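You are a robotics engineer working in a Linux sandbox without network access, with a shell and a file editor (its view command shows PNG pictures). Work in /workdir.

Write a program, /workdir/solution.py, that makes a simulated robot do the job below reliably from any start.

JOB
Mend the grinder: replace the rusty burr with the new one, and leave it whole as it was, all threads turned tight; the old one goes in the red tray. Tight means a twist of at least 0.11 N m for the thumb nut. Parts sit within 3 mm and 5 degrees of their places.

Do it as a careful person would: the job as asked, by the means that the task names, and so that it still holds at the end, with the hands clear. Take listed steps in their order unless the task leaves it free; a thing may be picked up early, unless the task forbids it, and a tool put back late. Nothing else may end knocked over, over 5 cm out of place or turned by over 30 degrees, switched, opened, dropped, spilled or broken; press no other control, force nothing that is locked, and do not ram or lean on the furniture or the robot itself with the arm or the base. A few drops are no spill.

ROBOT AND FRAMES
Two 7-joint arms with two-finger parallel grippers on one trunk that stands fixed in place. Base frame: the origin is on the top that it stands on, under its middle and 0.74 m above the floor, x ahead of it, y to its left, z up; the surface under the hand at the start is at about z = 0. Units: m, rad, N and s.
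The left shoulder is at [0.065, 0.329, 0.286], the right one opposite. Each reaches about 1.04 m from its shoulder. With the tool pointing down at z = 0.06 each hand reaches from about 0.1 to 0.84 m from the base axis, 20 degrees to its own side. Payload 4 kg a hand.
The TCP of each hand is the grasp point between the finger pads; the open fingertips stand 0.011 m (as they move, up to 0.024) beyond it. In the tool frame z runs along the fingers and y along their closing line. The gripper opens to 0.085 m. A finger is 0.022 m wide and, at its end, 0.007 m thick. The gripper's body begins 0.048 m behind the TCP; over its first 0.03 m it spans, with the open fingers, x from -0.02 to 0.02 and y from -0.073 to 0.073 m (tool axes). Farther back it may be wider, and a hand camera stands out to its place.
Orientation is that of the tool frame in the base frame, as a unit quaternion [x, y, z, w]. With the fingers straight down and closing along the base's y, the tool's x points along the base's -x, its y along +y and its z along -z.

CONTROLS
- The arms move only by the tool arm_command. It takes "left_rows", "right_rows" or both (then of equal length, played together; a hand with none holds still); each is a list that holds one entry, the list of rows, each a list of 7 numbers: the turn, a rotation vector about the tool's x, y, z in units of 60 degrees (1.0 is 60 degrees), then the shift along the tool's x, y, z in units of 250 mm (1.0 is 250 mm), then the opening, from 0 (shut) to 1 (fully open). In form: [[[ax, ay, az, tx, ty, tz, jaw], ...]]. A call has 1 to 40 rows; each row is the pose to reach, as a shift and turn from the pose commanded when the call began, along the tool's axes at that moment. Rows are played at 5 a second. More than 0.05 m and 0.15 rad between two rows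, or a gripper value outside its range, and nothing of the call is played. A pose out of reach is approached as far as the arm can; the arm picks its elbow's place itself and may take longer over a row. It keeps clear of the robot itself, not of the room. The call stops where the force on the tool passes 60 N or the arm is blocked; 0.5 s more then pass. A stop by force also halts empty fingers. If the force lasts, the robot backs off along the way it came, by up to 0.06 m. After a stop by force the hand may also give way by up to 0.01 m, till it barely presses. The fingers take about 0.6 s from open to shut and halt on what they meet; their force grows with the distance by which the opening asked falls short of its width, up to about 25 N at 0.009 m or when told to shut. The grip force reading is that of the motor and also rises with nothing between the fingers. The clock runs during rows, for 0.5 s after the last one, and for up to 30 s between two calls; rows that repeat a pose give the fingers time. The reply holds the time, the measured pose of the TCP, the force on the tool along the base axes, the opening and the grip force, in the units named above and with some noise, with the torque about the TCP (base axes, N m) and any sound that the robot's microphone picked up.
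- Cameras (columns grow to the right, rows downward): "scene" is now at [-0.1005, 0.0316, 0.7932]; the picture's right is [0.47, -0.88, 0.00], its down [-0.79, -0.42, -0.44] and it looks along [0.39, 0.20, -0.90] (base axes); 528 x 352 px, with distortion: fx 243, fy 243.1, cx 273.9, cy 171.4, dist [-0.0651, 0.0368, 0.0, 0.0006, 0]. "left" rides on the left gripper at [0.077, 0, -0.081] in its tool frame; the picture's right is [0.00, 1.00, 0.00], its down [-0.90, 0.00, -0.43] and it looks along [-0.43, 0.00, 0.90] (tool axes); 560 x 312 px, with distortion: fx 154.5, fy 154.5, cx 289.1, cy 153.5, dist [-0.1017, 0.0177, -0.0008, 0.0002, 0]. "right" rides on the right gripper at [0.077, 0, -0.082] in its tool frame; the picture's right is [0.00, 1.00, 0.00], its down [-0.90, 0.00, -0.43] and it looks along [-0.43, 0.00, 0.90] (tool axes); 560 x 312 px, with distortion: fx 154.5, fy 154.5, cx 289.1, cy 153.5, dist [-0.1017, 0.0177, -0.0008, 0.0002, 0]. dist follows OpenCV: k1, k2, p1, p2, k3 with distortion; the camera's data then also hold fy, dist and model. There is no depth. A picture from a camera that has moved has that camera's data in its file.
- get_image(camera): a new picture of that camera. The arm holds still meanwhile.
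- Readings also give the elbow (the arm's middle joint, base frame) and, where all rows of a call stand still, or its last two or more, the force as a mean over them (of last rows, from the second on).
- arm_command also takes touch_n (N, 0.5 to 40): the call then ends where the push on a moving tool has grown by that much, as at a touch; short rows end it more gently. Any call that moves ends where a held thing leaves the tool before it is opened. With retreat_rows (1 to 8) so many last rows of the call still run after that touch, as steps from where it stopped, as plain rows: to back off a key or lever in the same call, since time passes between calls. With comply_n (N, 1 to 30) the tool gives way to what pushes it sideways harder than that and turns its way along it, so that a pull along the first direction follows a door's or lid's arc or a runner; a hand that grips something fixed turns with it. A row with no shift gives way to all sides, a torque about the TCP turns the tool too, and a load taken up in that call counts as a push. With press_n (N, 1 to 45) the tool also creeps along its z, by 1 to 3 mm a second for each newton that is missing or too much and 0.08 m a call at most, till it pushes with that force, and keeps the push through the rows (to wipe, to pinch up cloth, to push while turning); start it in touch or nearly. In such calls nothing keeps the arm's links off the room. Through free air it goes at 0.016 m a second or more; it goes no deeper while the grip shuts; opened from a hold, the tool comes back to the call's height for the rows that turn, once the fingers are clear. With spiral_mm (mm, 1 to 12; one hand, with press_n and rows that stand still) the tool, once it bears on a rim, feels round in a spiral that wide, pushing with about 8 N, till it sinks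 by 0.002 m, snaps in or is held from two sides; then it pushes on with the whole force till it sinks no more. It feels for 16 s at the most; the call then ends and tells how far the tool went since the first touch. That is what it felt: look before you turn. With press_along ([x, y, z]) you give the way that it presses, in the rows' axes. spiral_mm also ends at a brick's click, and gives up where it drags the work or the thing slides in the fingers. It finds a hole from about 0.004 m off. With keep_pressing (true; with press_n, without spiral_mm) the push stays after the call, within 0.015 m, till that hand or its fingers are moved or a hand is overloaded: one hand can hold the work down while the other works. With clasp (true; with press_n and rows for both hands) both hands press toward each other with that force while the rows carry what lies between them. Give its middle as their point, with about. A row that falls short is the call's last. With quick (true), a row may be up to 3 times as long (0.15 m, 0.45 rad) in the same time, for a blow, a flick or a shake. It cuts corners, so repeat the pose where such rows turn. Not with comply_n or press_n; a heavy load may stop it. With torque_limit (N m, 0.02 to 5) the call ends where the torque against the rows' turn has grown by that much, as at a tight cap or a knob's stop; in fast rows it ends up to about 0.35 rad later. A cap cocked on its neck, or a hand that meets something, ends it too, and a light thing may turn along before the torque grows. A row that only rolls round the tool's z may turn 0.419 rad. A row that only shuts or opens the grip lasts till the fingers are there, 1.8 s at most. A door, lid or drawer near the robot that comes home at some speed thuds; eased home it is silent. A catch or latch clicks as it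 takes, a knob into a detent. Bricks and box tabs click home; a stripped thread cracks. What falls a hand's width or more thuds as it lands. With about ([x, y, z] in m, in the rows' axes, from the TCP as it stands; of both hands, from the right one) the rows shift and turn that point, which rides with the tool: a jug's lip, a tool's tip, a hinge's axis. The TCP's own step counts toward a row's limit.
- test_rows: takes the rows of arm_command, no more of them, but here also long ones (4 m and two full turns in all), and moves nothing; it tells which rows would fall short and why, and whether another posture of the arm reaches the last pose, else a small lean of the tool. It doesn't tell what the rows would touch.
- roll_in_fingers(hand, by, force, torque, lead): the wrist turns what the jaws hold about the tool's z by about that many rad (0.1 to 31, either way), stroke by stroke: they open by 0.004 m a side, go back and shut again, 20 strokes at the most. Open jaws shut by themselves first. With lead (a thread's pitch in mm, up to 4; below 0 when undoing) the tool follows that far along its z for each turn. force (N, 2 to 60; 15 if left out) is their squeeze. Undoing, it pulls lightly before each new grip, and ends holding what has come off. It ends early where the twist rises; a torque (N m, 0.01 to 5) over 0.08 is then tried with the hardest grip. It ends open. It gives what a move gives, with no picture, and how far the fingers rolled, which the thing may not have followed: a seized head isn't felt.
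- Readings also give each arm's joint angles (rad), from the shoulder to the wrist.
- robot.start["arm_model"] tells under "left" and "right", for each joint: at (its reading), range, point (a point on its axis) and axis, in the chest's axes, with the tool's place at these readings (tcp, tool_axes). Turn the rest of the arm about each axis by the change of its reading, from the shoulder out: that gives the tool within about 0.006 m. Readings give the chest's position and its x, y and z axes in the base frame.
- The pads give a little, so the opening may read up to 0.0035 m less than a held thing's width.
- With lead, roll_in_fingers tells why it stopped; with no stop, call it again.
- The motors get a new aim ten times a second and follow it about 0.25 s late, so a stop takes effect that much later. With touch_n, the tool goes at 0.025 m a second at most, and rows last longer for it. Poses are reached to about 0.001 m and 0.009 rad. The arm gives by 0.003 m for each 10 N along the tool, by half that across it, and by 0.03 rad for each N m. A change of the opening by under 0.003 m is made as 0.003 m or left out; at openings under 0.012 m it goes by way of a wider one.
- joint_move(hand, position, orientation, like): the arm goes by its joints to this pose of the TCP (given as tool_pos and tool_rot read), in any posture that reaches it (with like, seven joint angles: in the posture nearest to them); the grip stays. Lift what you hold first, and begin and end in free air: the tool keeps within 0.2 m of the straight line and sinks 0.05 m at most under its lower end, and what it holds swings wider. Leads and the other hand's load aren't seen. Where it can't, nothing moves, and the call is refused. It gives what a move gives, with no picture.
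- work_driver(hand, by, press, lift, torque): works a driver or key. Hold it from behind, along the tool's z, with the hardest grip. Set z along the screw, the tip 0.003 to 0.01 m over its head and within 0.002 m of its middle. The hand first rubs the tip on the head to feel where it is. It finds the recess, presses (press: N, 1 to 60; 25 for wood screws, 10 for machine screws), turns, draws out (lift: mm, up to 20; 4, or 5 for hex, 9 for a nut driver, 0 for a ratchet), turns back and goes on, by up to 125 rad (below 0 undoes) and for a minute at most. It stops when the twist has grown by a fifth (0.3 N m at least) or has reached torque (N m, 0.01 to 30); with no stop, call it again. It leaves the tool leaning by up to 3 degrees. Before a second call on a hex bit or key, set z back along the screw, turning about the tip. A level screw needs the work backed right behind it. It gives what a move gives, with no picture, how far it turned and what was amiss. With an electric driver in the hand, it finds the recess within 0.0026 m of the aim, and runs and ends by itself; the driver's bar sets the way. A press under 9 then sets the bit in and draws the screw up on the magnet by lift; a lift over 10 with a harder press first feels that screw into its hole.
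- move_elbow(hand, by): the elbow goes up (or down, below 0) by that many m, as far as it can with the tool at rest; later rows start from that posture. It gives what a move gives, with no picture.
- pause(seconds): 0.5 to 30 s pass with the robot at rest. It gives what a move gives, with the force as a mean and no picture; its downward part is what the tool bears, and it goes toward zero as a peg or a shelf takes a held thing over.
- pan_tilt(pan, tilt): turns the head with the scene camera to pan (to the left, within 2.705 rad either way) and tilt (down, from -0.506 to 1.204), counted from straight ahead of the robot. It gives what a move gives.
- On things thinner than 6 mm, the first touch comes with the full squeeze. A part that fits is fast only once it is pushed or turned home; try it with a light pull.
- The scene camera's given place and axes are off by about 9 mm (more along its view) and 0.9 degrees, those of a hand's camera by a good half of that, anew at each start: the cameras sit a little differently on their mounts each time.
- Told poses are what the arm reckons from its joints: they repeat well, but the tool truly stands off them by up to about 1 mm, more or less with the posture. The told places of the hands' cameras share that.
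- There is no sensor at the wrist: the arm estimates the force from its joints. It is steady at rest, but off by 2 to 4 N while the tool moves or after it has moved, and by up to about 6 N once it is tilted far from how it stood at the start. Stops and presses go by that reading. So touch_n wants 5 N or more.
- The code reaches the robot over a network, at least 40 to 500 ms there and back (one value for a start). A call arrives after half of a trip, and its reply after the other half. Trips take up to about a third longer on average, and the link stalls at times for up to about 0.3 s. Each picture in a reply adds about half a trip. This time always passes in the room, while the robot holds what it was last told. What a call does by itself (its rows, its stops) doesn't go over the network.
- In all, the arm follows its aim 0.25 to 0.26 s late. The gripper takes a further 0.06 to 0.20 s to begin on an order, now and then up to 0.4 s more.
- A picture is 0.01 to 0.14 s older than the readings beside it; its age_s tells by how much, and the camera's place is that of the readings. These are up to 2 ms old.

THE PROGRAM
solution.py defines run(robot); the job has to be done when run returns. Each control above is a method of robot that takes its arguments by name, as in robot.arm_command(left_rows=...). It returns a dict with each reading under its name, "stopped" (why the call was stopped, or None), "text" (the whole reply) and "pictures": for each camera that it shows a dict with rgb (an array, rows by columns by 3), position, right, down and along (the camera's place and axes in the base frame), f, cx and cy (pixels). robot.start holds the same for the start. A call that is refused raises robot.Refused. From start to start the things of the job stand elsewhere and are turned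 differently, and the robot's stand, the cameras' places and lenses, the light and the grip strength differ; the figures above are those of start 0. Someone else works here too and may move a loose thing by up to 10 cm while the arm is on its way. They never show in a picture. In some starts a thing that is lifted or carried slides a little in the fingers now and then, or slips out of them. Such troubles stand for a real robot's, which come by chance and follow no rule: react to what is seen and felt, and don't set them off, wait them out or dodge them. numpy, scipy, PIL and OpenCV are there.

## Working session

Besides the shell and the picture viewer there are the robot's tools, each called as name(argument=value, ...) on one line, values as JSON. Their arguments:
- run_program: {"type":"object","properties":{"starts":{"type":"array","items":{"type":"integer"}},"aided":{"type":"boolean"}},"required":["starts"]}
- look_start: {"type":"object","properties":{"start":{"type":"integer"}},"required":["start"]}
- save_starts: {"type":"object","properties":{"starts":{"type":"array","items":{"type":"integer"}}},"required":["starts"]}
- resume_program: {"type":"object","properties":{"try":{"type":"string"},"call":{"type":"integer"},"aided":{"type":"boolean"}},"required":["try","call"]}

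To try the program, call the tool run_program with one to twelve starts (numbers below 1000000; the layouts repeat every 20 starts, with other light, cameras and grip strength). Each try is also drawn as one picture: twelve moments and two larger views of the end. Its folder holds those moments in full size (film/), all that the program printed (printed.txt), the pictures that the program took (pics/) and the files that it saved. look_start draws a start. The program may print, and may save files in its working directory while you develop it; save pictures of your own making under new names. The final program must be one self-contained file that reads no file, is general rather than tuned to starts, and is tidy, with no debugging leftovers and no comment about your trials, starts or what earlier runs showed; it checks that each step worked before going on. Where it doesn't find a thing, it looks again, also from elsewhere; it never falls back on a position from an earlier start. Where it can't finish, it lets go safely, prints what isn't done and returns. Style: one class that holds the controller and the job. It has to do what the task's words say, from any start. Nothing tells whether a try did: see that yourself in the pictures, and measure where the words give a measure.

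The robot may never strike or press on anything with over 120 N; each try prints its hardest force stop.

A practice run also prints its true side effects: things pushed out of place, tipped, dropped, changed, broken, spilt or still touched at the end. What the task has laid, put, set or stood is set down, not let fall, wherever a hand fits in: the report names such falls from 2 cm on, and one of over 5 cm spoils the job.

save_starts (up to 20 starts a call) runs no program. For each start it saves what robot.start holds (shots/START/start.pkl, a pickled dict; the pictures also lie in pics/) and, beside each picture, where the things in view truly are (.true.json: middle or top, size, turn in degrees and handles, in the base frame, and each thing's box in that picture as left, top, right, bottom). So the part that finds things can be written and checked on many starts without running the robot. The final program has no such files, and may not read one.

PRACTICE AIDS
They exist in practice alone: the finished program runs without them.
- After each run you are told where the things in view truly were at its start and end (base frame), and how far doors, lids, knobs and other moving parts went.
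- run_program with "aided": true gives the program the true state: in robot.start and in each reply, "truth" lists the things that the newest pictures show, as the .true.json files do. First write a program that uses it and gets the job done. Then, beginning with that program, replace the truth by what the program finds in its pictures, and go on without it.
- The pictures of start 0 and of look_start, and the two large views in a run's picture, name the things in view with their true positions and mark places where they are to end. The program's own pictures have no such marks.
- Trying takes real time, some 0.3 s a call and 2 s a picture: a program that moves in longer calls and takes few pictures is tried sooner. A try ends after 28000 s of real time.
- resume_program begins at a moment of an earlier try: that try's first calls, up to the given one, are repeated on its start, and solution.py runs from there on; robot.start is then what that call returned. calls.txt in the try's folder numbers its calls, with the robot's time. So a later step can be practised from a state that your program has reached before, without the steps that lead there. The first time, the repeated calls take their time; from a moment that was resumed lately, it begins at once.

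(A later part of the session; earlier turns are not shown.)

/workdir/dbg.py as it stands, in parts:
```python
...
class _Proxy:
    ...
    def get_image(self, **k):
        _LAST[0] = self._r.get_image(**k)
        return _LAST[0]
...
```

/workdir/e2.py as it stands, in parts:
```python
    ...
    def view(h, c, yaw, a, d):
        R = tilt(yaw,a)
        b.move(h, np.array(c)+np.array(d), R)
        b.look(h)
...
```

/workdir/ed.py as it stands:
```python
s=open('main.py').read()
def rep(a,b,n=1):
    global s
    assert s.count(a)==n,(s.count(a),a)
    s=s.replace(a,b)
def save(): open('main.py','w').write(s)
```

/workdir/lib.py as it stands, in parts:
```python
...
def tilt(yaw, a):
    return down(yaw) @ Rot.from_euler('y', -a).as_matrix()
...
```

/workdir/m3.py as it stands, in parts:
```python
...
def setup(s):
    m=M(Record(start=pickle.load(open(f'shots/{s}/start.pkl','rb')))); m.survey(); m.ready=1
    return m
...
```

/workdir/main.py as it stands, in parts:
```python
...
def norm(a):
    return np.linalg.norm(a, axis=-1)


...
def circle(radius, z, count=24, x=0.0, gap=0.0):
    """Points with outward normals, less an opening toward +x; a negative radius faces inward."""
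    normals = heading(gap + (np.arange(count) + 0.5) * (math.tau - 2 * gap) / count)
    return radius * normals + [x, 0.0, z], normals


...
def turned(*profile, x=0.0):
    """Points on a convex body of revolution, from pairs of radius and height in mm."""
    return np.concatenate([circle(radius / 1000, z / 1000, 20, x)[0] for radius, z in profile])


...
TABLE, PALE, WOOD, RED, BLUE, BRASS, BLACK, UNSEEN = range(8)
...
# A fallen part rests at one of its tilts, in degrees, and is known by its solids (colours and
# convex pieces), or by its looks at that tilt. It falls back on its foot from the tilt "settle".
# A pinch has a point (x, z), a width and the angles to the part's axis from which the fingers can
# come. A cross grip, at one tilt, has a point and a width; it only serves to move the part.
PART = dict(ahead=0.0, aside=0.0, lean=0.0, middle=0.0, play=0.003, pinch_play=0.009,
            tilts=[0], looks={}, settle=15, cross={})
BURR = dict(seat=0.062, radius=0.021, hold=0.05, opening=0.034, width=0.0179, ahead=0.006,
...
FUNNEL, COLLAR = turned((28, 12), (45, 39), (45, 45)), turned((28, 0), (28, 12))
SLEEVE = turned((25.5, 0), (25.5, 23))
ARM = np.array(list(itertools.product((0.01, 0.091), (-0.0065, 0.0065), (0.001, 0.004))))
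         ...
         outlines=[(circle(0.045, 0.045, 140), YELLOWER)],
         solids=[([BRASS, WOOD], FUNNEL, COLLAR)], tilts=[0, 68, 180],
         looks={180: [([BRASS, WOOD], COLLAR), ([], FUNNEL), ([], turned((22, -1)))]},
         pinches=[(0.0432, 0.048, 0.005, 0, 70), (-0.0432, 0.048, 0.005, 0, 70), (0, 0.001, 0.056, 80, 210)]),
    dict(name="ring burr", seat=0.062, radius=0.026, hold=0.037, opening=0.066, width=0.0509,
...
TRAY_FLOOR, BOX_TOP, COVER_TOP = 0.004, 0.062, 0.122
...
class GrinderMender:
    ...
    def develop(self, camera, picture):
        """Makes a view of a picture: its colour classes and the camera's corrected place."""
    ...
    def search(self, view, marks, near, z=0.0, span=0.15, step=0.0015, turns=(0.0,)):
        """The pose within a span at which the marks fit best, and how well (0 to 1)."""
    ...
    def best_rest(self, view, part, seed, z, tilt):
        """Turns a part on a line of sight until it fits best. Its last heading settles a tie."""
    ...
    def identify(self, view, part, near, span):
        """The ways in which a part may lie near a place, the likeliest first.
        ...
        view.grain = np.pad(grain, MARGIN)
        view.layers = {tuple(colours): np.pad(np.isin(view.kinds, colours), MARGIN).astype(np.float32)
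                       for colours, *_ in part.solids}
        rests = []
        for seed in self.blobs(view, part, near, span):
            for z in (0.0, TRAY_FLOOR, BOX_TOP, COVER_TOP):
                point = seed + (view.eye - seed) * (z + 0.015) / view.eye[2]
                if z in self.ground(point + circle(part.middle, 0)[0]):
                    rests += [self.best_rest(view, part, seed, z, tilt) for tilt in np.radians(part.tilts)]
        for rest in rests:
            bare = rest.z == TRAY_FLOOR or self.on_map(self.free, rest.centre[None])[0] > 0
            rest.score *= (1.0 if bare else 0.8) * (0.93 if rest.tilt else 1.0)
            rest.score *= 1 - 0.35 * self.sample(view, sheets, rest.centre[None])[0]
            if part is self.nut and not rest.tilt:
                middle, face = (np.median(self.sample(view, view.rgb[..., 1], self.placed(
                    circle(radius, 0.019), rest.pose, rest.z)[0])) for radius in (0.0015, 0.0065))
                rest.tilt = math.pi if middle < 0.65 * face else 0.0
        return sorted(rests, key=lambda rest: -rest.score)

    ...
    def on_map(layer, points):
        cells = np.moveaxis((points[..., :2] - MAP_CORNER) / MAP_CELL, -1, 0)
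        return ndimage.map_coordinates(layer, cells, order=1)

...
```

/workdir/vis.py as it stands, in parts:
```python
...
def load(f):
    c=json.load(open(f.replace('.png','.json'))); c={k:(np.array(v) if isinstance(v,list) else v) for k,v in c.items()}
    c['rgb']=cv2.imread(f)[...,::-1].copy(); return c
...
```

run_program(starts=[100,101,102,103,104,105,106,107,108,109,110,111])

```text
start 100: the program ran to its end; ended at 652 s after 334 calls; force stops 0; side effects: none; picture: runs/031_start100/film.png
truly, at the start (base frame, m): coffee grinder middle [0.252, 0.264, 0.079], turned -124.0 degrees; grounds drawer middle [0.235, 0.276, 0.031], turned -124.0 degrees; new burr middle [0.223, -0.188, 0.022], turned 2.0 degrees; mill hopper middle [0.252, 0.264, 0.097], turned -124.0 degrees; hopper cover middle [0.252, 0.264, 0.125], turned -124.0 degrees; mill crank middle [0.228, 0.229, 0.153], turned -124.0 degrees; thumb nut middle [0.252, 0.264, 0.157], turned -124.0 degrees; scrap tray top [0.259, 0.473, 0.004], turned -109.0 degrees; mill leaflet middle [0.526, 0.274, 0.133], turned -71.0 degrees; red tray middle [0.259, 0.473, 0.013], turned -109.0 degrees; spares tray middle [0.223, -0.188, 0.006], turned -88.0 degrees
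truly, at the end (base frame, m): coffee grinder middle [0.252, 0.264, 0.079], turned -124.0 degrees; grounds drawer middle [0.235, 0.276, 0.031], turned -124.0 degrees; new burr middle [0.252, 0.265, 0.08], turned -3.0 degrees; mill hopper middle [0.252, 0.265, 0.097], turned -126.0 degrees; hopper cover middle [0.252, 0.265, 0.124], turned -108.0 degrees; mill crank middle [0.228, 0.229, 0.153], turned -125.0 degrees; thumb nut middle [0.252, 0.264, 0.157], turned -30.0 degrees; rusty burr middle [0.259, 0.471, 0.022], turned -166.0 degrees; scrap tray top [0.259, 0.473, 0.004], turned -109.0 degrees; mill leaflet middle [0.526, 0.274, 0.133], turned -71.0 degrees; red tray middle [0.259, 0.473, 0.013], turned -109.0 degrees
The grinder is mended.

start 101: the program ran to its end; ended at 706 s after 321 calls; force stops 0; side effects: none; picture: runs/031_start101/film.png
truly, at the start (base frame, m): coffee grinder middle [0.555, 0.092, 0.079], turned -160.0 degrees; grounds drawer middle [0.548, 0.111, 0.031], turned -160.0 degrees; new burr middle [0.225, 0.065, 0.022], turned -58.0 degrees; mill hopper middle [0.555, 0.092, 0.097], turned -160.0 degrees; hopper cover middle [0.555, 0.092, 0.125], turned -160.0 degrees; mill crank middle [0.515, 0.077, 0.153], turned -160.0 degrees; thumb nut middle [0.555, 0.092, 0.157], turned -160.0 degrees; scrap tray top [0.806, 0.065, 0.004], turned -153.0 degrees; mill leaflet middle [0.565, -0.266, 0.133], turned -162.0 degrees; spares tray middle [0.225, 0.065, 0.006], turned -148.0 degrees
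truly, at the end (base frame, m): coffee grinder middle [0.556, 0.092, 0.079], turned -160.0 degrees; grounds drawer middle [0.549, 0.111, 0.031], turned -160.0 degrees; mill hopper middle [0.556, 0.091, 0.097], turned 141.0 degrees; hopper cover middle [0.555, 0.092, 0.124], turned -172.0 degrees; mill crank middle [0.516, 0.078, 0.153], turned -160.0 degrees; thumb nut middle [0.556, 0.092, 0.157], turned 28.0 degrees; rusty burr middle [0.806, 0.064, 0.022], turned -130.0 degrees; scrap tray top [0.806, 0.065, 0.004], turned -153.0 degrees; red tray middle [0.806, 0.065, 0.013], turned -153.0 degrees; mill leaflet middle [0.565, -0.266, 0.133], turned -162.0 degrees; spares tray middle [0.225, 0.065, 0.006], turned -148.0 degrees
The grinder is mended.

start 102: the program ran to its end; ended at 971 s after 461 calls; force stops 0; side effects: none; picture: runs/031_start102/film.png
truly, at the start (base frame, m): coffee grinder middle [0.249, -0.029, 0.079], turned -113.0 degrees; grounds drawer middle [0.23, -0.021, 0.031], turned -113.0 degrees; new burr middle [0.325, -0.266, 0.022], turned -6.0 degrees; mill hopper middle [0.249, -0.029, 0.097], turned -113.0 degrees; hopper cover middle [0.249, -0.029, 0.125], turned -113.0 degrees; mill crank middle [0.232, -0.068, 0.153], turned -113.0 degrees; thumb nut middle [0.249, -0.029, 0.157], turned -113.0 degrees; scrap tray top [0.33, 0.306, 0.004], turned -112.0 degrees; spares tray middle [0.325, -0.266, 0.006], turned -96.0 degrees; mill leaflet middle [0.581, 0.087, 0.133], turned -91.0 degrees; red tray middle [0.33, 0.306, 0.013], turned -112.0 degrees
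truly, at the end (base frame, m): coffee grinder middle [0.249, -0.032, 0.079], turned -113.0 degrees; grounds drawer middle [0.23, -0.024, 0.031], turned -113.0 degrees; new burr middle [0.248, -0.032, 0.08], turned 2.0 degrees; mill hopper middle [0.248, -0.03, 0.097], turned -119.0 degrees; hopper cover middle [0.248, -0.031, 0.124], turned -156.0 degrees; mill crank middle [0.232, -0.071, 0.153], turned -113.0 degrees; thumb nut middle [0.249, -0.032, 0.157], turned -64.0 degrees; rusty burr middle [0.332, 0.304, 0.022], turned -125.0 degrees; scrap tray top [0.33, 0.306, 0.004], turned -112.0 degrees; spares tray middle [0.325, -0.266, 0.006], turned -96.0 degrees; mill leaflet middle [0.581, 0.087, 0.133], turned -91.0 degrees
the hopper has left the fingers; looking for it
The grinder is mended.

start 103: the program ran to its end; ended at 756 s after 324 calls; force stops 0; side effects: none; picture: runs/031_start103/film.png
truly, at the start (base frame, m): coffee grinder middle [0.439, 0.01, 0.079], turned 39.0 degrees; grounds drawer middle [0.452, -0.006, 0.031], turned 39.0 degrees; new burr middle [0.755, -0.105, 0.022], turned 116.0 degrees; mill hopper middle [0.439, 0.01, 0.097], turned 39.0 degrees; hopper cover middle [0.439, 0.01, 0.125], turned 39.0 degrees; mill crank middle [0.472, 0.037, 0.153], turned 39.0 degrees; thumb nut middle [0.439, 0.01, 0.157], turned 39.0 degrees; scrap tray top [0.15, 0.006, 0.004], turned -17.0 degrees; mill leaflet middle [0.471, 0.292, 0.133], turned -11.0 degrees
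truly, at the end (base frame, m): coffee grinder middle [0.439, 0.01, 0.079], turned 39.0 degrees; mill hopper middle [0.439, 0.009, 0.097], turned 41.0 degrees; hopper cover middle [0.439, 0.01, 0.124], turned 28.0 degrees; mill crank middle [0.472, 0.037, 0.153], turned 39.0 degrees; thumb nut middle [0.439, 0.01, 0.157], turned 56.0 degrees; rusty burr middle [0.15, 0.007, 0.022], turned -165.0 degrees; scrap tray top [0.15, 0.006, 0.004], turned -17.0 degrees; mill leaflet middle [0.471, 0.292, 0.133], turned -11.0 degrees; red tray middle [0.15, 0.006, 0.013], turned -17.0 degrees; spares tray middle [0.755, -0.105, 0.006], turned 26.0 degrees
The grinder is mended.

start 104: the program ran to its end; ended at 667 s after 333 calls; force stops 0; side effects: none; picture: runs/031_start104/film.png
truly, at the start (base frame, m): coffee grinder middle [0.168, -0.088, 0.079], turned -104.0 degrees; grounds drawer middle [0.148, -0.083, 0.031], turned -104.0 degrees; new burr middle [0.31, -0.364, 0.022], turned 31.0 degrees; mill hopper middle [0.168, -0.088, 0.097], turned -104.0 degrees; hopper cover middle [0.168, -0.088, 0.125], turned -104.0 degrees; mill crank middle [0.158, -0.129, 0.153], turned -104.0 degrees; thumb nut middle [0.168, -0.088, 0.157], turned -104.0 degrees; scrap tray top [0.211, 0.281, 0.004], turned -105.0 degrees; mill leaflet middle [0.614, -0.063, 0.133], turned -106.0 degrees; spares tray middle [0.31, -0.364, 0.006], turned -59.0 degrees
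truly, at the end (base frame, m): coffee grinder middle [0.168, -0.088, 0.079], turned -104.0 degrees; grounds drawer middle [0.149, -0.083, 0.031], turned -104.0 degrees; new burr middle [0.168, -0.088, 0.08], turned 92.0 degrees; mill hopper middle [0.169, -0.087, 0.097], turned -45.0 degrees; hopper cover middle [0.168, -0.088, 0.124], turned -176.0 degrees; mill crank middle [0.158, -0.129, 0.153], turned -105.0 degrees; thumb nut middle [0.168, -0.088, 0.157], turned -35.0 degrees; rusty burr middle [0.214, 0.28, 0.022], turned -94.0 degrees; scrap tray top [0.211, 0.281, 0.004], turned -105.0 degrees; spares tray middle [0.31, -0.364, 0.006], turned -59.0 degrees
The grinder is mended.

start 105: the program ran to its end; ended at 682 s after 354 calls; force stops 0; side effects: none; picture: runs/031_start105/film.png
truly, at the start (base frame, m): coffee grinder middle [0.216, -0.001, 0.079], turned -63.0 degrees; grounds drawer middle [0.198, -0.01, 0.031], turned -63.0 degrees; new burr middle [0.245, -0.29, 0.022], turned 32.0 degrees; mill hopper middle [0.216, -0.001, 0.097], turned -63.0 degrees; hopper cover middle [0.216, -0.001, 0.125], turned -63.0 degrees; mill crank middle [0.235, -0.039, 0.153], turned -63.0 degrees; thumb nut middle [0.216, -0.001, 0.157], turned -63.0 degrees; scrap tray top [0.281, 0.295, 0.004], turned -66.0 degrees; mill leaflet middle [0.567, -0.054, 0.133], turned -102.0 degrees; spares tray middle [0.245, -0.29, 0.006], turned -58.0 degrees; red tray middle [0.281, 0.295, 0.013], turned -66.0 degrees
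truly, at the end (base frame, m): coffee grinder middle [0.217, -0.002, 0.079], turned -61.0 degrees; grounds drawer middle [0.199, -0.011, 0.031], turned -61.0 degrees; hopper cover middle [0.217, -0.001, 0.124], turned 7.0 degrees; mill crank middle [0.238, -0.038, 0.153], turned -61.0 degrees; thumb nut middle [0.217, -0.002, 0.157], turned 74.0 degrees; rusty burr middle [0.281, 0.292, 0.022], turned 129.0 degrees; scrap tray top [0.281, 0.295, 0.004], turned -66.0 degrees; mill leaflet middle [0.567, -0.054, 0.133], turned -102.0 degrees; spares tray middle [0.245, -0.29, 0.006], turned -58.0 degrees; red tray middle [0.281, 0.295, 0.013], turned -66.0 degrees
the thumb nut has left the fingers; looking for it
The grinder is mended.

start 106: the program ran to its end; ended at 709 s after 348 calls; force stops 0; side effects: none; picture: runs/031_start106/film.png
truly, at the start (base frame, m): coffee grinder middle [0.46, 0.224, 0.079], turned 176.0 degrees; grounds drawer middle [0.462, 0.244, 0.031], turned 176.0 degrees; new burr middle [0.15, 0.093, 0.022], turned -120.0 degrees; mill hopper middle [0.46, 0.224, 0.097], turned 176.0 degrees; hopper cover middle [0.46, 0.224, 0.125], turned 176.0 degrees; mill crank middle [0.418, 0.227, 0.153], turned 176.0 degrees; thumb nut middle [0.46, 0.224, 0.157], turned 176.0 degrees; scrap tray top [0.786, 0.077, 0.004], turned -176.0 degrees; mill leaflet middle [0.412, -0.19, 0.133], turned 160.0 degrees
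truly, at the end (base frame, m): coffee grinder middle [0.46, 0.224, 0.079], turned 176.0 degrees; grounds drawer middle [0.462, 0.244, 0.031], turned 176.0 degrees; mill hopper middle [0.461, 0.224, 0.097], turned -151.0 degrees; hopper cover middle [0.46, 0.224, 0.124], turned -137.0 degrees; mill crank middle [0.418, 0.227, 0.153], turned 175.0 degrees; thumb nut middle [0.46, 0.224, 0.157], turned -169.0 degrees; rusty burr middle [0.787, 0.077, 0.022], turned -178.0 degrees; scrap tray top [0.787, 0.077, 0.004], turned -176.0 degrees; spares tray middle [0.15, 0.093, 0.006], turned 150.0 degrees
The grinder is mended.

start 107: the program ran to its end; ended at 650 s after 339 calls; force stops 0; side effects: none; picture: runs/031_start107/film.png
truly, at the start (base frame, m): coffee grinder middle [0.565, 0.106, 0.079], turned 152.0 degrees; new burr middle [0.199, 0.071, 0.022], turned -86.0 degrees; mill hopper middle [0.565, 0.106, 0.097], turned 152.0 degrees; hopper cover middle [0.565, 0.106, 0.125], turned 152.0 degrees; mill crank middle [0.527, 0.126, 0.153], turned 152.0 degrees; thumb nut middle [0.565, 0.106, 0.157], turned 152.0 degrees; scrap tray top [0.742, 0.108, 0.004], turned 176.0 degrees; mill leaflet middle [0.533, -0.199, 0.133], turned 170.0 degrees; spares tray middle [0.199, 0.071, 0.006], turned -176.0 degrees
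truly, at the end (base frame, m): coffee grinder middle [0.564, 0.106, 0.079], turned 152.0 degrees; grounds drawer middle [0.574, 0.124, 0.031], turned 152.0 degrees; mill hopper middle [0.564, 0.107, 0.097], turned 138.0 degrees; hopper cover middle [0.565, 0.106, 0.124], turned 145.0 degrees; mill crank middle [0.527, 0.127, 0.153], turned 151.0 degrees; thumb nut middle [0.564, 0.106, 0.157], turned 159.0 degrees; rusty burr middle [0.741, 0.11, 0.022], turned 167.0 degrees; scrap tray top [0.742, 0.108, 0.004], turned 176.0 degrees; red tray middle [0.742, 0.108, 0.013], turned 176.0 degrees; mill leaflet middle [0.533, -0.199, 0.133], turned 170.0 degrees
the rusty burr has left the fingers; looking for it
The grinder is mended.

start 108: the program ran to its end; ended at 665 s after 335 calls; force stops 0; side effects: none; picture: runs/031_start108/film.png
truly, at the start (base frame, m): coffee grinder middle [0.373, -0.087, 0.079], turned -144.0 degrees; grounds drawer middle [0.361, -0.07, 0.031], turned -144.0 degrees; new burr middle [0.247, -0.315, 0.022], turned 36.0 degrees; mill hopper middle [0.373, -0.087, 0.097], turned -144.0 degrees; hopper cover middle [0.373, -0.087, 0.125], turned -144.0 degrees; mill crank middle [0.339, -0.112, 0.153], turned -144.0 degrees; thumb nut middle [0.373, -0.087, 0.157], turned -144.0 degrees; scrap tray top [0.344, 0.286, 0.004], turned -112.0 degrees; mill leaflet middle [0.624, 0.019, 0.133], turned -102.0 degrees; red tray middle [0.344, 0.286, 0.013], turned -112.0 degrees; spares tray middle [0.247, -0.315, 0.006], turned -54.0 degrees
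truly, at the end (base frame, m): coffee grinder middle [0.373, -0.087, 0.079], turned -144.0 degrees; grounds drawer middle [0.362, -0.07, 0.031], turned -144.0 degrees; mill hopper middle [0.373, -0.086, 0.097], turned -155.0 degrees; hopper cover middle [0.374, -0.086, 0.124], turned 146.0 degrees; mill crank middle [0.338, -0.111, 0.153], turned -146.0 degrees; thumb nut middle [0.373, -0.087, 0.157], turned -142.0 degrees; rusty burr middle [0.345, 0.285, 0.022], turned 38.0 degrees; scrap tray top [0.344, 0.286, 0.004], turned -112.0 degrees; mill leaflet middle [0.624, 0.019, 0.133], turned -102.0 degrees; spares tray middle [0.247, -0.315, 0.006], turned -54.0 degrees
The grinder is mended.

start 109: the program ran to its end; ended at 717 s after 350 calls; force stops 0; side effects: none; picture: runs/031_start109/film.png
truly, at the start (base frame, m): coffee grinder middle [0.517, 0.111, 0.079], turned -173.0 degrees; grounds drawer middle [0.515, 0.131, 0.031], turned -173.0 degrees; new burr middle [0.214, 0.047, 0.022], turned -120.0 degrees; mill hopper middle [0.517, 0.111, 0.097], turned -173.0 degrees; hopper cover middle [0.517, 0.111, 0.125], turned -173.0 degrees; mill crank middle [0.475, 0.106, 0.153], turned -173.0 degrees; thumb nut middle [0.517, 0.111, 0.157], turned -173.0 degrees; scrap tray top [0.713, 0.121, 0.004], turned 146.0 degrees; mill leaflet middle [0.583, -0.195, 0.133], turned -175.0 degrees; spares tray middle [0.214, 0.047, 0.006], turned 150.0 degrees; red tray middle [0.713, 0.121, 0.013], turned 146.0 degrees
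truly, at the end (base frame, m): coffee grinder middle [0.517, 0.111, 0.079], turned -173.0 degrees; grounds drawer middle [0.515, 0.131, 0.031], turned -173.0 degrees; mill hopper middle [0.517, 0.111, 0.097], turned 165.0 degrees; hopper cover middle [0.518, 0.111, 0.124], turned -159.0 degrees; mill crank middle [0.475, 0.106, 0.153], turned -174.0 degrees; thumb nut middle [0.517, 0.111, 0.157], turned 149.0 degrees; rusty burr middle [0.711, 0.123, 0.022], turned -157.0 degrees; scrap tray top [0.713, 0.121, 0.004], turned 146.0 degrees; red tray middle [0.713, 0.121, 0.013], turned 146.0 degrees; mill leaflet middle [0.583, -0.195, 0.133], turned -175.0 degrees; spares tray middle [0.214, 0.047, 0.006], turned 150.0 degrees
the new burr has left the fingers; looking for it
the crank has left the fingers; looking for it
The grinder is mended.

start 110: the program ran to its end; ended at 760 s after 337 calls; force stops 0; side effects: none; picture: runs/031_start110/film.png
truly, at the start (base frame, m): coffee grinder middle [0.348, -0.088, 0.079], turned -114.0 degrees; grounds drawer middle [0.329, -0.08, 0.031], turned -114.0 degrees; new burr middle [0.309, -0.305, 0.022], turned 23.0 degrees; mill hopper middle [0.348, -0.088, 0.097], turned -114.0 degrees; hopper cover middle [0.348, -0.088, 0.125], turned -114.0 degrees; mill crank middle [0.331, -0.127, 0.153], turned -114.0 degrees; thumb nut middle [0.348, -0.088, 0.157], turned -114.0 degrees; scrap tray top [0.326, 0.28, 0.004], turned -78.0 degrees; mill leaflet middle [0.608, -0.021, 0.133], turned -82.0 degrees; spares tray middle [0.309, -0.305, 0.006], turned -67.0 degrees
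truly, at the end (base frame, m): coffee grinder middle [0.348, -0.088, 0.079], turned -114.0 degrees; grounds drawer middle [0.33, -0.08, 0.031], turned -114.0 degrees; mill hopper middle [0.348, -0.089, 0.097], turned -129.0 degrees; hopper cover middle [0.348, -0.088, 0.124], turned -81.0 degrees; mill crank middle [0.33, -0.127, 0.153], turned -115.0 degrees; thumb nut middle [0.348, -0.088, 0.157], turned -130.0 degrees; rusty burr middle [0.326, 0.276, 0.022], turned 68.0 degrees; scrap tray top [0.326, 0.28, 0.004], turned -78.0 degrees; mill leaflet middle [0.608, -0.021, 0.133], turned -82.0 degrees; spares tray middle [0.309, -0.305, 0.006], turned -67.0 degrees
The grinder is mended.

start 111: the program ran to its end; ended at 756 s after 343 calls; force stops 0; side effects: none; picture: runs/031_start111/film.png
truly, at the start (base frame, m): coffee grinder middle [0.161, -0.037, 0.079], turned -64.0 degrees; grounds drawer middle [0.143, -0.046, 0.031], turned -64.0 degrees; new burr middle [0.259, -0.334, 0.022], turned 4.0 degrees; mill hopper middle [0.161, -0.037, 0.097], turned -64.0 degrees; hopper cover middle [0.161, -0.037, 0.125], turned -64.0 degrees; mill crank middle [0.18, -0.075, 0.153], turned -64.0 degrees; thumb nut middle [0.161, -0.037, 0.157], turned -64.0 degrees; scrap tray top [0.213, 0.236, 0.004], turned -117.0 degrees; mill leaflet middle [0.604, -0.079, 0.133], turned -102.0 degrees; spares tray middle [0.259, -0.334, 0.006], turned -86.0 degrees; red tray middle [0.213, 0.236, 0.013], turned -117.0 degrees
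truly, at the end (base frame, m): coffee grinder middle [0.161, -0.037, 0.079], turned -64.0 degrees; grounds drawer middle [0.143, -0.046, 0.031], turned -64.0 degrees; new burr middle [0.161, -0.038, 0.08], turned 38.0 degrees; mill hopper middle [0.162, -0.037, 0.097], turned -86.0 degrees; hopper cover middle [0.162, -0.037, 0.124], turned -42.0 degrees; mill crank middle [0.179, -0.076, 0.153], turned -66.0 degrees; thumb nut middle [0.161, -0.037, 0.157], turned -65.0 degrees; rusty burr middle [0.214, 0.235, 0.022], turned -82.0 degrees; scrap tray top [0.213, 0.236, 0.004], turned -117.0 degrees; red tray middle [0.213, 0.236, 0.013], turned -117.0 degrees; spares tray middle [0.259, -0.334, 0.006], turned -86.0 degrees
The grinder is mended.
```

View /workdir/runs/031_start102/film.png

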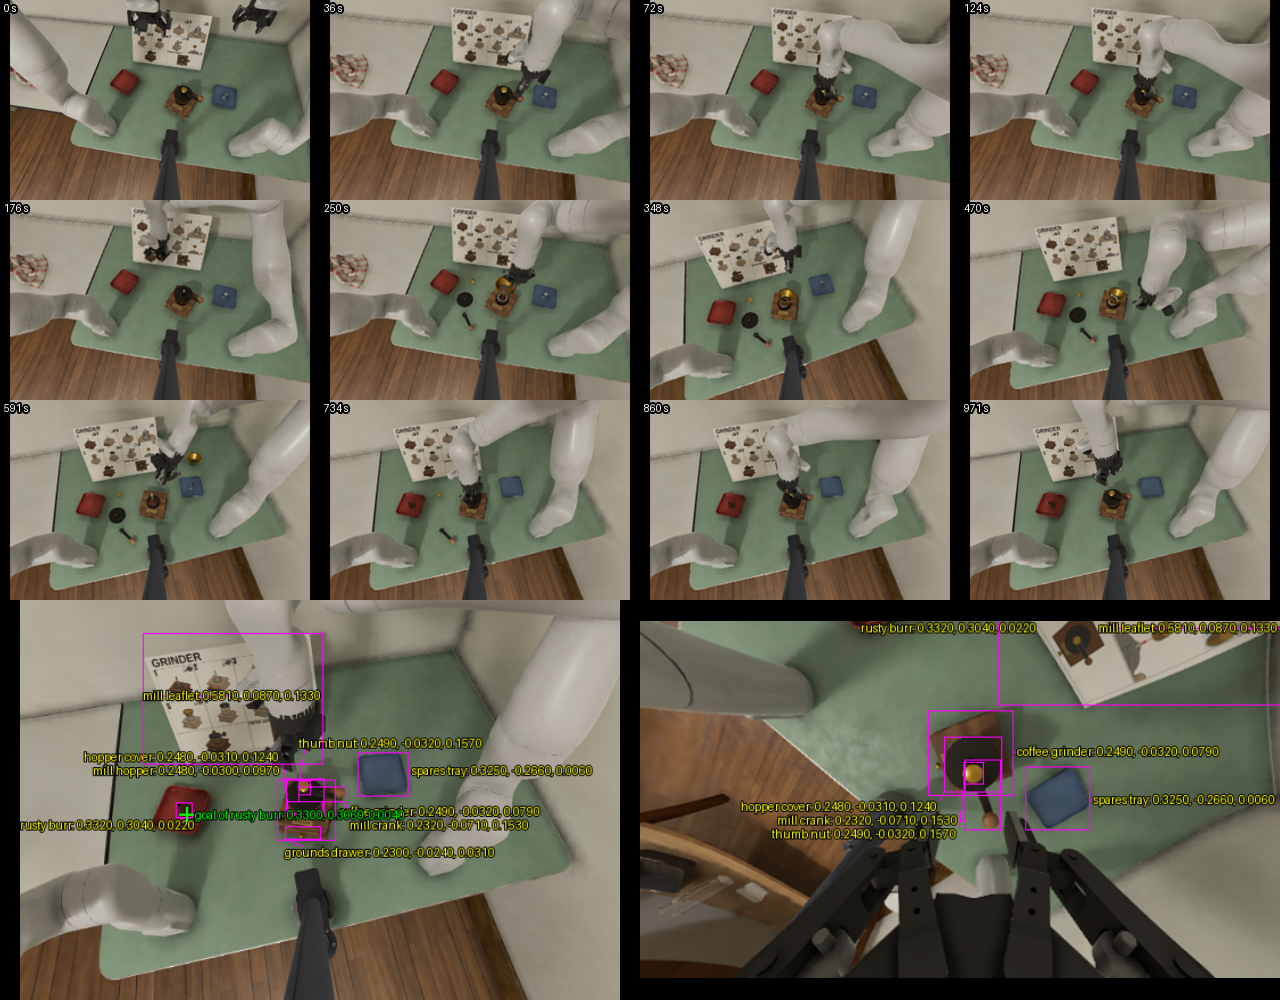

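```bash
cd /workdir; ls runs/031_start102; head -5 runs/031_start102/calls.txt | cut -c1-220; grep -n "held thing" runs/031_start102/calls.txt | cut -c1-200
```

```text
calls.txt
film
film.png
pics
printed.txt
solution.py
1 6.0 s joint_move
2 8.1 s joint_move
3 8.9 s arm_command
4 13.1 s joint_move
5 13.3 s get_image
```

```bash
cd /workdir; awk '$2>235 && $2<600' runs/031_start102/calls.txt | grep -v arm_command | awk '{printf "%s@%s:%s ", $1,$2,substr($4,1,5)}'; echo; ls runs/031_start102/pics/*.png | sed 's#.*/##' | tr '\n' ' '; cat mont.py | head -20
```

```text
120@236.8:get_i 130@256.0:get_i 132@258.4:get_i 134@261.6:get_i 136@265.0:get_i 137@268.2:joint 139@269.2:get_i 140@277.4:joint 142@278.4:get_i 144@283.2:get_i 146@288.4:get_i 148@291.5:get_i 149@293.9:pan_t 150@294.1:get_i 152@298.6:get_i 154@304.0:get_i 156@308.2:get_i 158@312.7:get_i 160@318.0:get_i 162@322.3:get_i 164@326.4:get_i 166@330.7:get_i 168@334.8:get_i 170@340.6:get_i 172@344.9:get_i 180@362.8:get_i 182@365.9:get_i 184@369.3:get_i 186@372.9:get_i 188@377.6:get_i 190@382.5:get_i 192@386.7:get_i 194@389.9:get_i 195@391.7:pan_t 196@391.9:get_i 198@396.7:get_i 200@401.0:get_i 202@405.9:get_i 204@409.9:get_i 206@414.5:get_i 208@419.7:get_i 210@434.5:joint 218@451.2:get_i 220@455.1:get_i 222@459.0:get_i 224@463.3:get_i 225@470.3:joint 227@471.3:get_i 229@474.9:get_i 231@477.9:get_i 232@479.8:pan_t 233@480.0:get_i 235@484.1:get_i 237@489.5:get_i 239@493.5:get_i 241@497.2:get_i 243@501.9:get_i 245@505.6:get_i 247@511.5:get_i 249@517.5:get_i 251@521.9:get_i 253@528.2:get_i 255@533.6:get_i 261@547.8:get_i 268@561.9:get_i 275@580.7:get_i 282@591.6:get_i 
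000_left.png 000_right.png 000_scene.png 007_right.png 009_right.png 012_right.png 014_right.png 019_right.png 021_right.png 024_right.png 112_right.png 120_right.png 128_right.png 135_right.png 143_right.png 150_right.png 162_right.png 164_right.png 166_right.png 169_right.png 172_right.png 175_right.png 178_right.png 180_right.png 182_right.png 184_scene.png 186_right.png 188_right.png 190_right.png 193_right.png 195_right.png 197_right.png 199_right.png 202_right.png 204_right.png 206_right.png 208_right.png 217_right.png 219_right.png 222_right.png 224_right.png 226_right.png 228_right.png 230_right.png 233_right.png 235_scene.png 237_right.png 239_right.png 241_right.png 243_right.png 246_right.png 248_right.png 259_right.png 261_right.png 263_right.png 265_right.png 269_right.png 271_right.png 273_right.png 275_scene.png 277_right.png 279_right.png 281_right.png 283_right.png 285_right.png 288_right.png 290_right.png 292_right.png 294_right.png 296_right.png 299_right.png 305_right.png 313_right.png 320_right.png 328_right.png 335_right.png 342_right.png 345_right.png 347_right.png 353_right.png 361_right.png 363_right.png 370_right.png 379_right.png 381_right.png 388_right.png 397_right.png 399_right.png 405_right.png 415_right.png 417_right.png 424_right.png 432_right.png 435_right.png 441_right.png 508_right.png import sys,cv2,numpy as np
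# mont.py out cols scale rot files...
out,cols,sc,rot=sys.argv[1],int(sys.argv[2]),float(sys.argv[3]),int(sys.argv[4])
ims=[]
for f in sys.argv[5:]:
    im=cv2.imread(f)
    if rot: im=im[::-1,::-1].copy()
    im=cv2.resize(im,None,fx=sc,fy=sc,interpolation=cv2.INTER_CUBIC)
    cv2.putText(im,'/'.join(f.split('/')[-3:]).replace('/pics','').replace('.png',''),(4,14),0,0.45,(0,255,255),1)
    ims.append(im)
H=max(i.shape[0] for i in ims);W=max(i.shape[1] for i in ims)
rows=-(-len(ims)//cols)
M=np.zeros((rows*H,cols*W,3),np.uint8)
for k,i in enumerate(ims): M[(k//cols)*H:(k//cols)*H+i.shape[0],(k%cols)*W:(k%cols)*W+i.shape[1]]=i
cv2.imwrite(out,M)
```

```bash
cd /workdir; P=runs/031_start102/pics; python3 mont.py s.png 3 1 0 $P/{162,164,166,169,172,180,217,259,296,299,305,313}_right.png
```

```text
(no output)
```

View /workdir/s.png

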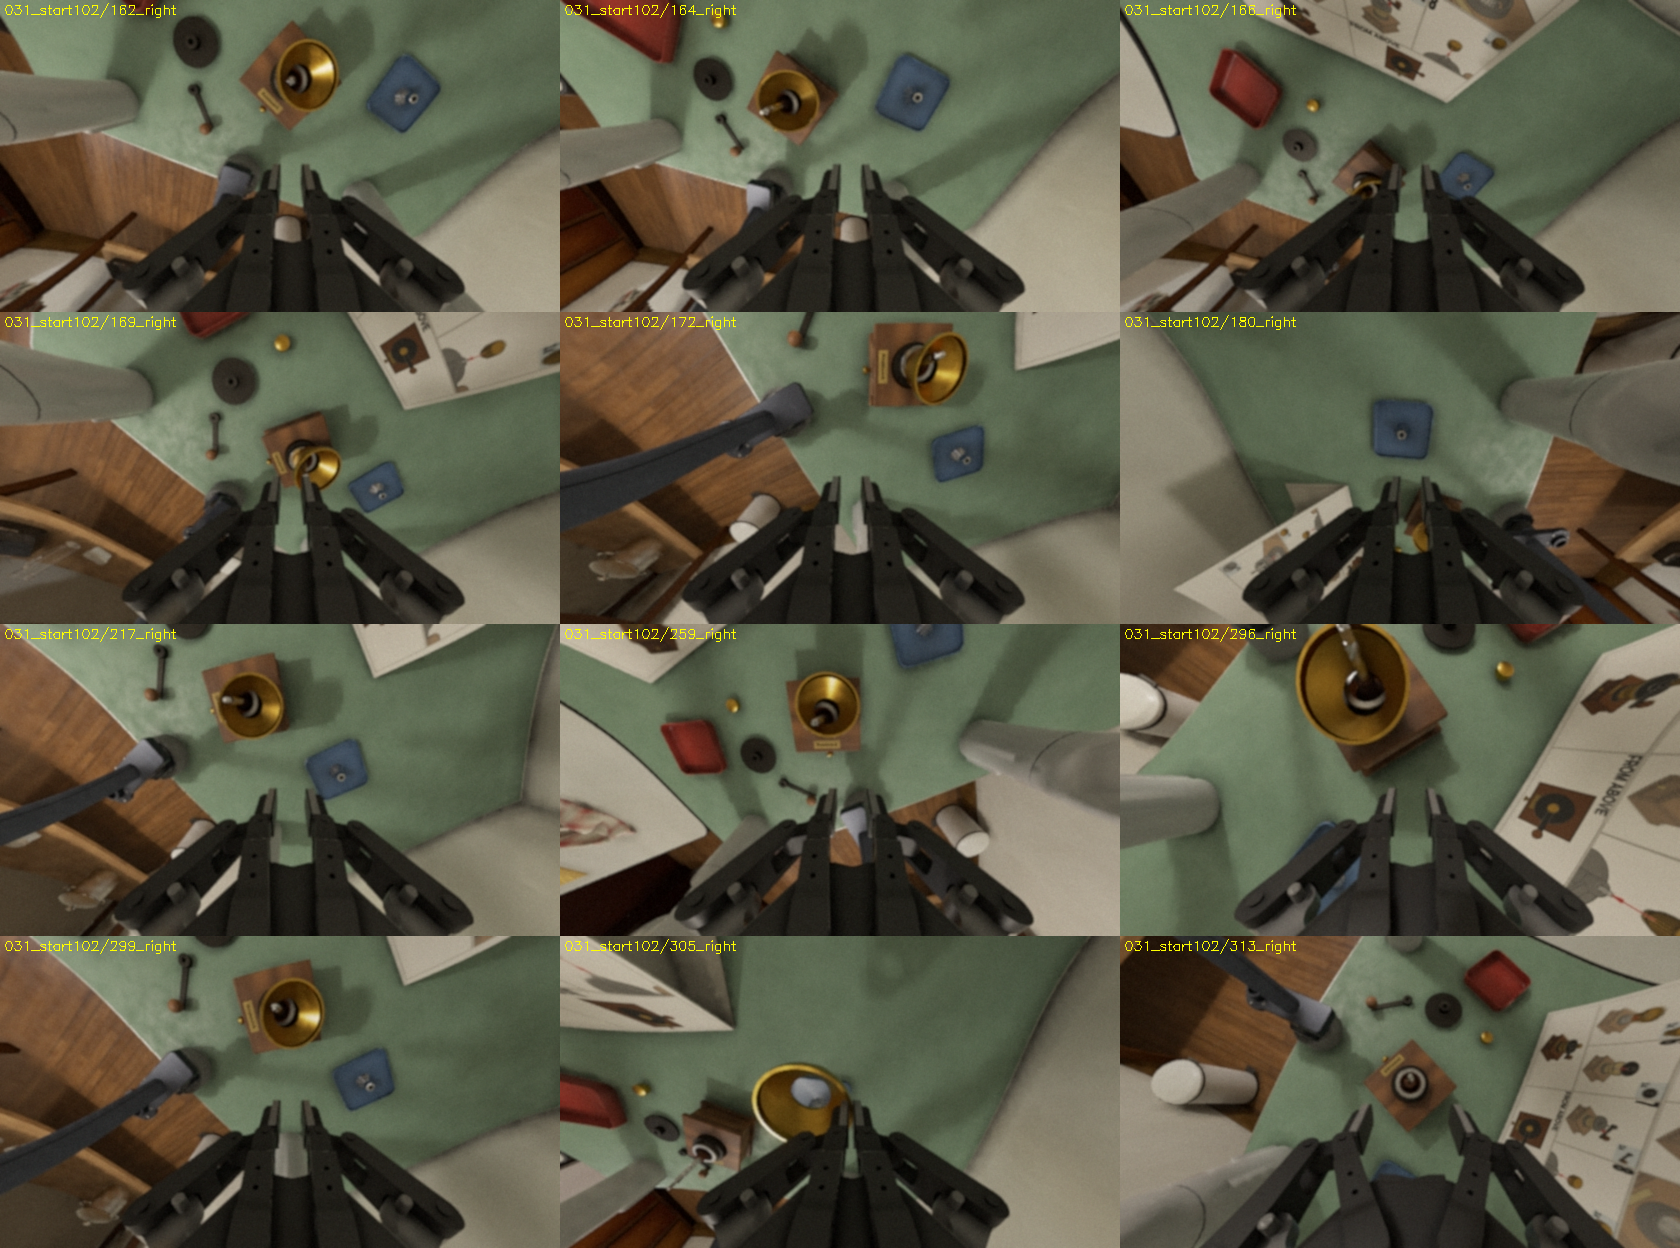

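```bash
cd /workdir; cat > solution.py <<'E'
def run(robot):
    for t in robot.get_image(camera="right")["truth"]:
        if t["name"] in ("mill hopper", "ring burr", "coffee grinder", "rusty burr"):
            print(t)
    print(robot.start["right_tool_pos"], robot.start["right_tool_rot"])
E
sed -n 120,131p runs/031_start102/calls.txt
```

```text
120 236.8 s get_image
121 238.6 s arm_command
122 243.3 s arm_command
123 244.6 s arm_command
124 245.8 s arm_command
125 250.1 s arm_command
126 251.9 s arm_command
127 253.1 s arm_command
128 253.9 s arm_command
129 255.8 s arm_command
130 256.0 s get_image
131 258.3 s arm_command
```

resume_program(try="031_start102", call=130, aided=true)

```text
start 102: the program ran to its end; ended at 256 s after 1 calls; force stops 0; side effects: none; picture: runs/032_start102/film.png
truly, at the start (base frame, m): coffee grinder middle [0.249, -0.029, 0.079], turned -113.0 degrees; grounds drawer middle [0.23, -0.021, 0.031], turned -113.0 degrees; new burr middle [0.325, -0.266, 0.022], turned -6.0 degrees; mill hopper middle [0.249, -0.029, 0.097], turned -113.0 degrees; hopper cover middle [0.249, -0.029, 0.125], turned -113.0 degrees; mill crank middle [0.232, -0.068, 0.153], turned -113.0 degrees; thumb nut middle [0.249, -0.029, 0.157], turned -113.0 degrees; scrap tray top [0.33, 0.306, 0.004], turned -112.0 degrees; spares tray middle [0.325, -0.266, 0.006], turned -96.0 degrees; mill leaflet middle [0.581, 0.087, 0.133], turned -91.0 degrees; red tray middle [0.33, 0.306, 0.013], turned -112.0 degrees
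truly, at the end (base frame, m): coffee grinder middle [0.249, -0.029, 0.079], turned -113.0 degrees; grounds drawer middle [0.23, -0.021, 0.031], turned -113.0 degrees; new burr middle [0.325, -0.266, 0.022], turned -6.0 degrees; ring burr middle [0.249, -0.029, 0.074], turned -113.0 degrees; mill hopper middle [0.259, -0.044, 0.102], turned -113.0 degrees; hopper cover middle [0.241, 0.17, 0.012], turned -146.0 degrees; mill crank middle [0.119, 0.129, 0.017], turned -144.0 degrees; thumb nut middle [0.36, 0.149, 0.01], turned -118.0 degrees; rusty burr middle [0.248, -0.029, 0.08], turned -113.0 degrees; scrap tray top [0.33, 0.306, 0.004], turned -112.0 degrees; spares tray middle [0.325, -0.266, 0.006], turned -96.0 degrees
{'name': 'coffee grinder', 'centre': [0.249, -0.029, 0.079], 'size': [0.132, 0.132, 0.159], 'yaw': -113.0, 'tilt': 0, 'foot_top_z': [0.0, 0.159]}
{'name': 'ring burr', 'centre': [0.249, -0.029, 0.074], 'size': [0.051, 0.051, 0.023], 'yaw': -113.0, 'tilt': 0, 'foot_top_z': [0.062, 0.085]}
{'name': 'mill hopper', 'centre': [0.259, -0.044, 0.102], 'size': [0.09, 0.09, 0.045], 'yaw': -113.0, 'tilt': 20, 'foot_top_z': [0.059, 0.144]}
{'name': 'rusty burr', 'centre': [0.248, -0.029, 0.08], 'size': [0.041, 0.041, 0.036], 'yaw': -113.0, 'tilt': 0, 'foot_top_z': [0.062, 0.098]}
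[0.1779, -0.0601, 0.2515] [0.979, 0.204, 0.0, 0.001]
```

```bash
cd /workdir; python3 - <<'E'
import glob,re,numpy as np
arr=lambda s:np.array([float(x) for x in s.split()])
for f in sorted(glob.glob('runs/0*/log.txt')):
    if f[5:8] in ('023','024','025','026','027','028'): continue
    L=open(f).read().split('\n'); mill=None; tseize=0; ctx=''
    for i,l in enumerate(L):
        if ' MILL [' in l: mill=arr(l.split('[')[1].split(']')[0])
        if '< seize True' in l: tseize=float(l.split()[0])
        if re.search(r' > (pull_off|lay_aside|set_down|put_on|scrap|swing_to|unscrew|screw_on)',l): ctx=l.split()[2]
        if '> recover' in l:
            here=[arr(x.split('[')[1].split(']')[0]) for x in L[max(i-4,0):i] if ' @ [' in x][-1]
            nxt=[x for x in L[i:i+400] if 'HUNT' in x or 'shows_on_mill' in x or '> shift' in x][:2]
            print(f[5:16],l.split('>')[1].strip(),ctx,'dt %.1f'%(float(l.split()[0])-tseize),'off %.3f z %.3f'%(np.linalg.norm(here[:2]-mill[:2]),here[2]),'|',' / '.join(re.sub(' +',' ',x)[6:110] for x in nxt if 'shift' not in x))
E
```

```text
020_start11 recover (crank) put_on dt 519.8 off 0.239 z 0.026 | 
020_start14 recover (new burr) put_on dt 633.4 off 0.414 z 0.054 | 
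020_start14 recover (new burr) put_on dt 677.2 off 0.408 z 0.050 | 
020_start6/ recover (ring burr) pull_off dt 277.9 off 0.005 z 0.099 |  < shows_on_mill True
020_start8/ recover (crank) lay_aside dt 204.1 off 0.000 z 0.190 | 
021_start14 recover (rusty burr) swing_to dt 417.8 off 0.384 z 0.192 | 
021_start18 recover (thumb nut) swing_to dt 195.3 off 0.186 z 0.188 | 
022_start12 recover (thumb nut) swing_to dt 121.6 off 0.153 z 0.367 |  HUNT thumb nut [0.332 0.064 0. ] 0.0 tilt 180 true ([0.332, 0.065, 0.01], 180) /  HUNT thumb nut [0.386 0.341 3.613] 0.0 tilt 90 true ([0.382, 0.351, 0.014], 90)
022_start12 recover (thumb nut) set_down dt 4.6 off 0.295 z 0.218 |  HUNT thumb nut [0.402 0.516 4.608] 0.0 tilt 90 true ([0.391, 0.516, 0.014], 90)
022_start19 recover (cover) pull_off dt 1.7 off 0.000 z 0.194 |  < shows_on_mill True
022_start8/ recover (thumb nut) unscrew dt 197.2 off 0.008 z 0.181 |  < shows_on_mill False /  HUNT thumb nut [0.51 0.021 5.079] 0.0 tilt 90 true ([0.501, 0.017, 0.014], 90)
022_start8/ recover (thumb nut) set_down dt 1.7 off 0.215 z 0.098 |  HUNT thumb nut [0.399 0.163 0. ] 0.0 tilt 180 true ([0.399, 0.161, 0.01], 180) /  HUNT thumb nut [ 0.532 -0.289 1.518] 0.0 tilt 90 true ([0.539, -0.291, 0.013], 90)
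029_start43 recover (hopper) pull_off dt 1.7 off 0.043 z 0.168 |  < shows_on_mill True /  < shows_on_mill True
029_start43 recover (hopper) pull_off dt 1.7 off 0.042 z 0.168 |  < shows_on_mill True
029_start43 recover (ring burr) swing_to dt 7.9 off 0.227 z 0.267 |  HUNT ring burr [0.297 0.38 4.555] 0.0 tilt 90 true ([0.438, 0.01, 0.074], 0) /  HUNT ring burr [0.27 0.26 3.194] 0.0 tilt 90 true ([0.438, 0.01, 0.074], 0)
030_start55 recover (ring burr) pull_off dt 1.3 off 0.004 z 0.121 |  < shows_on_mill True /  < shows_on_mill True
030_start55 recover (ring burr) pull_off dt 2.3 off 0.004 z 0.145 |  < shows_on_mill True
```

```bash
cd /workdir; cat > ed9.py <<'E'
from ed import *
rep('''# convex pieces), or by its looks at that tilt. It falls back on its foot from the tilt "settle".
''','''# convex pieces), or by its looks at that tilt. It falls back on its foot from the tilt "settle".
# Its perches (height and tilt) are the ways in which it can hang askew round the spindle.
''')
rep('''            tilts=[0], looks={}, settle=15, cross={})''','''            tilts=[0], perches=[], looks={}, settle=15, cross={})''')
rep('''tilts=[0, 68, 180],
         looks={180: [([BRASS, WOOD], COLLAR), ([], FUNNEL), ([], turned((22, -1)))]},''','''tilts=[0, 68, 180],
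         perches=[(0.083, 3), (0.0715, 20)],
         looks={3: BOWL, 20: BOWL, 180: [([BRASS, WOOD], COLLAR), ([], FUNNEL), ([], turned((22, -1)))]},''')
rep('''SLEEVE = turned(''','''BOWL = [([BRASS], turned((45, 45))), ([], FUNNEL, COLLAR)]
SLEEVE = turned(''')
rep('''                    rests += [self.best_rest(view, part, seed, z, tilt) for tilt in np.radians(part.tilts)]
        for rest in rests:
            bare = rest.z == TRAY_FLOOR or self.on_map(self.free, rest.centre[None])[0] > 0
''','''                    rests += [self.best_rest(view, part, seed, z, tilt) for tilt in np.radians(part.tilts)]
        for rest in rests:
            bare = rest.z == TRAY_FLOOR or self.on_map(self.free, rest.centre[None])[0] > 0
''')
save()
E
python3 ed9.py
cat > m7.py <<'E'
from m3 import *
import glob,main
m=setup(2); m.mill=np.array([0.249,-0.029,math.radians(-113)]); part=m.hopper
m.cover.pose=np.array([9.,9,0]); m.cover.tilt=None; part.pose=np.array([0.25,-0.03,0.])
mount=np.zeros(6)
print('true foot', 0.249+0.01*10.3/18, -0.029-0.015*10.3/18, 'yaw', math.atan2(-0.015,0.01)+math.pi/2)
for n in (162,164,169,172,186,188,217,259,296):
    f=f'runs/031_start102/pics/{n}_right.png'; view=m.develop('right',load(f))
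    R=m.identify(view,part,np.array([0.25,-0.03,0.1]),0.1)
    print(n,np.round(view.eye,2),'old:',['%.2f z%.3f t%.0f'%(r.score,r.z,math.degrees(r.tilt)) for r in R[:2]])
    for name,look in (('brass rim',[([BRASS], turned((45, 45))), ([], FUNNEL, COLLAR)]),('rim+hole',[([BRASS], turned((45, 45))), ([], FUNNEL, COLLAR),([],turned((20,46)))]),('funnel',[([BRASS], FUNNEL)])):
        part.looks[3]=part.looks[20]=look
        out=[]
        for z,t in part.perches:
            c=[m.best_rest(view,part,np.r_[m.mill[:2]+d[:2],0.12],z,math.radians(t)) for d in [np.zeros(3),*circle(0.02,0,6)[0]]]
            r=max(c,key=lambda r:r.score); out.append('t%d %.2f %s'%(t,r.score,np.round(r.pose,3)))
        print('    %-10s'%name,' | '.join(out))
E
python3 m7.py
```

```text
true foot 0.25472222222222224 -0.03758333333333334 yaw 0.5880026035475675
162 [ 0.25 -0.03  0.33] old: ['0.44 z0.062 t0', '0.40 z0.062 t180']Traceback (most recent call last):
  File "/workdir/m7.py", line 15, in <module>
    c=[m.best_rest(view,part,np.r_[m.mill[:2]+d[:2],0.12],z,math.radians(t)) for d in [np.zeros(3),*circle(0.02,0,6)[0]]]
       ~~~~~~~~~~~^^^^^^^^^^^^^^^^^^^^^^^^^^^^^^^^^^^^^^^^^^^^^^^^^^^^^^^^^^
  File "/workdir/main.py", line 490, in best_rest
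    rest = max((self.compare(view, part, seed, z, tilt, yaw, slack) for yaw in np.radians(yaws)),
               key=lambda rest: rest.score + 0.002 * math.cos(rest.pose[2] - part.pose[2]))
  File "/workdir/main.py", line 490, in <genexpr>
    rest = max((self.compare(view, part, seed, z, tilt, yaw, slack) for yaw in np.radians(yaws)),
                ~~~~~~~~~~~~^^^^^^^^^^^^^^^^^^^^^^^^^^^^^^^^^^^^^^^
  File "/workdir/main.py", line 468, in compare
    layer = view.layers[tuple(colours)]
            ~~~~~~~~~~~^^^^^^^^^^^^^^^^
KeyError: (5,)
```

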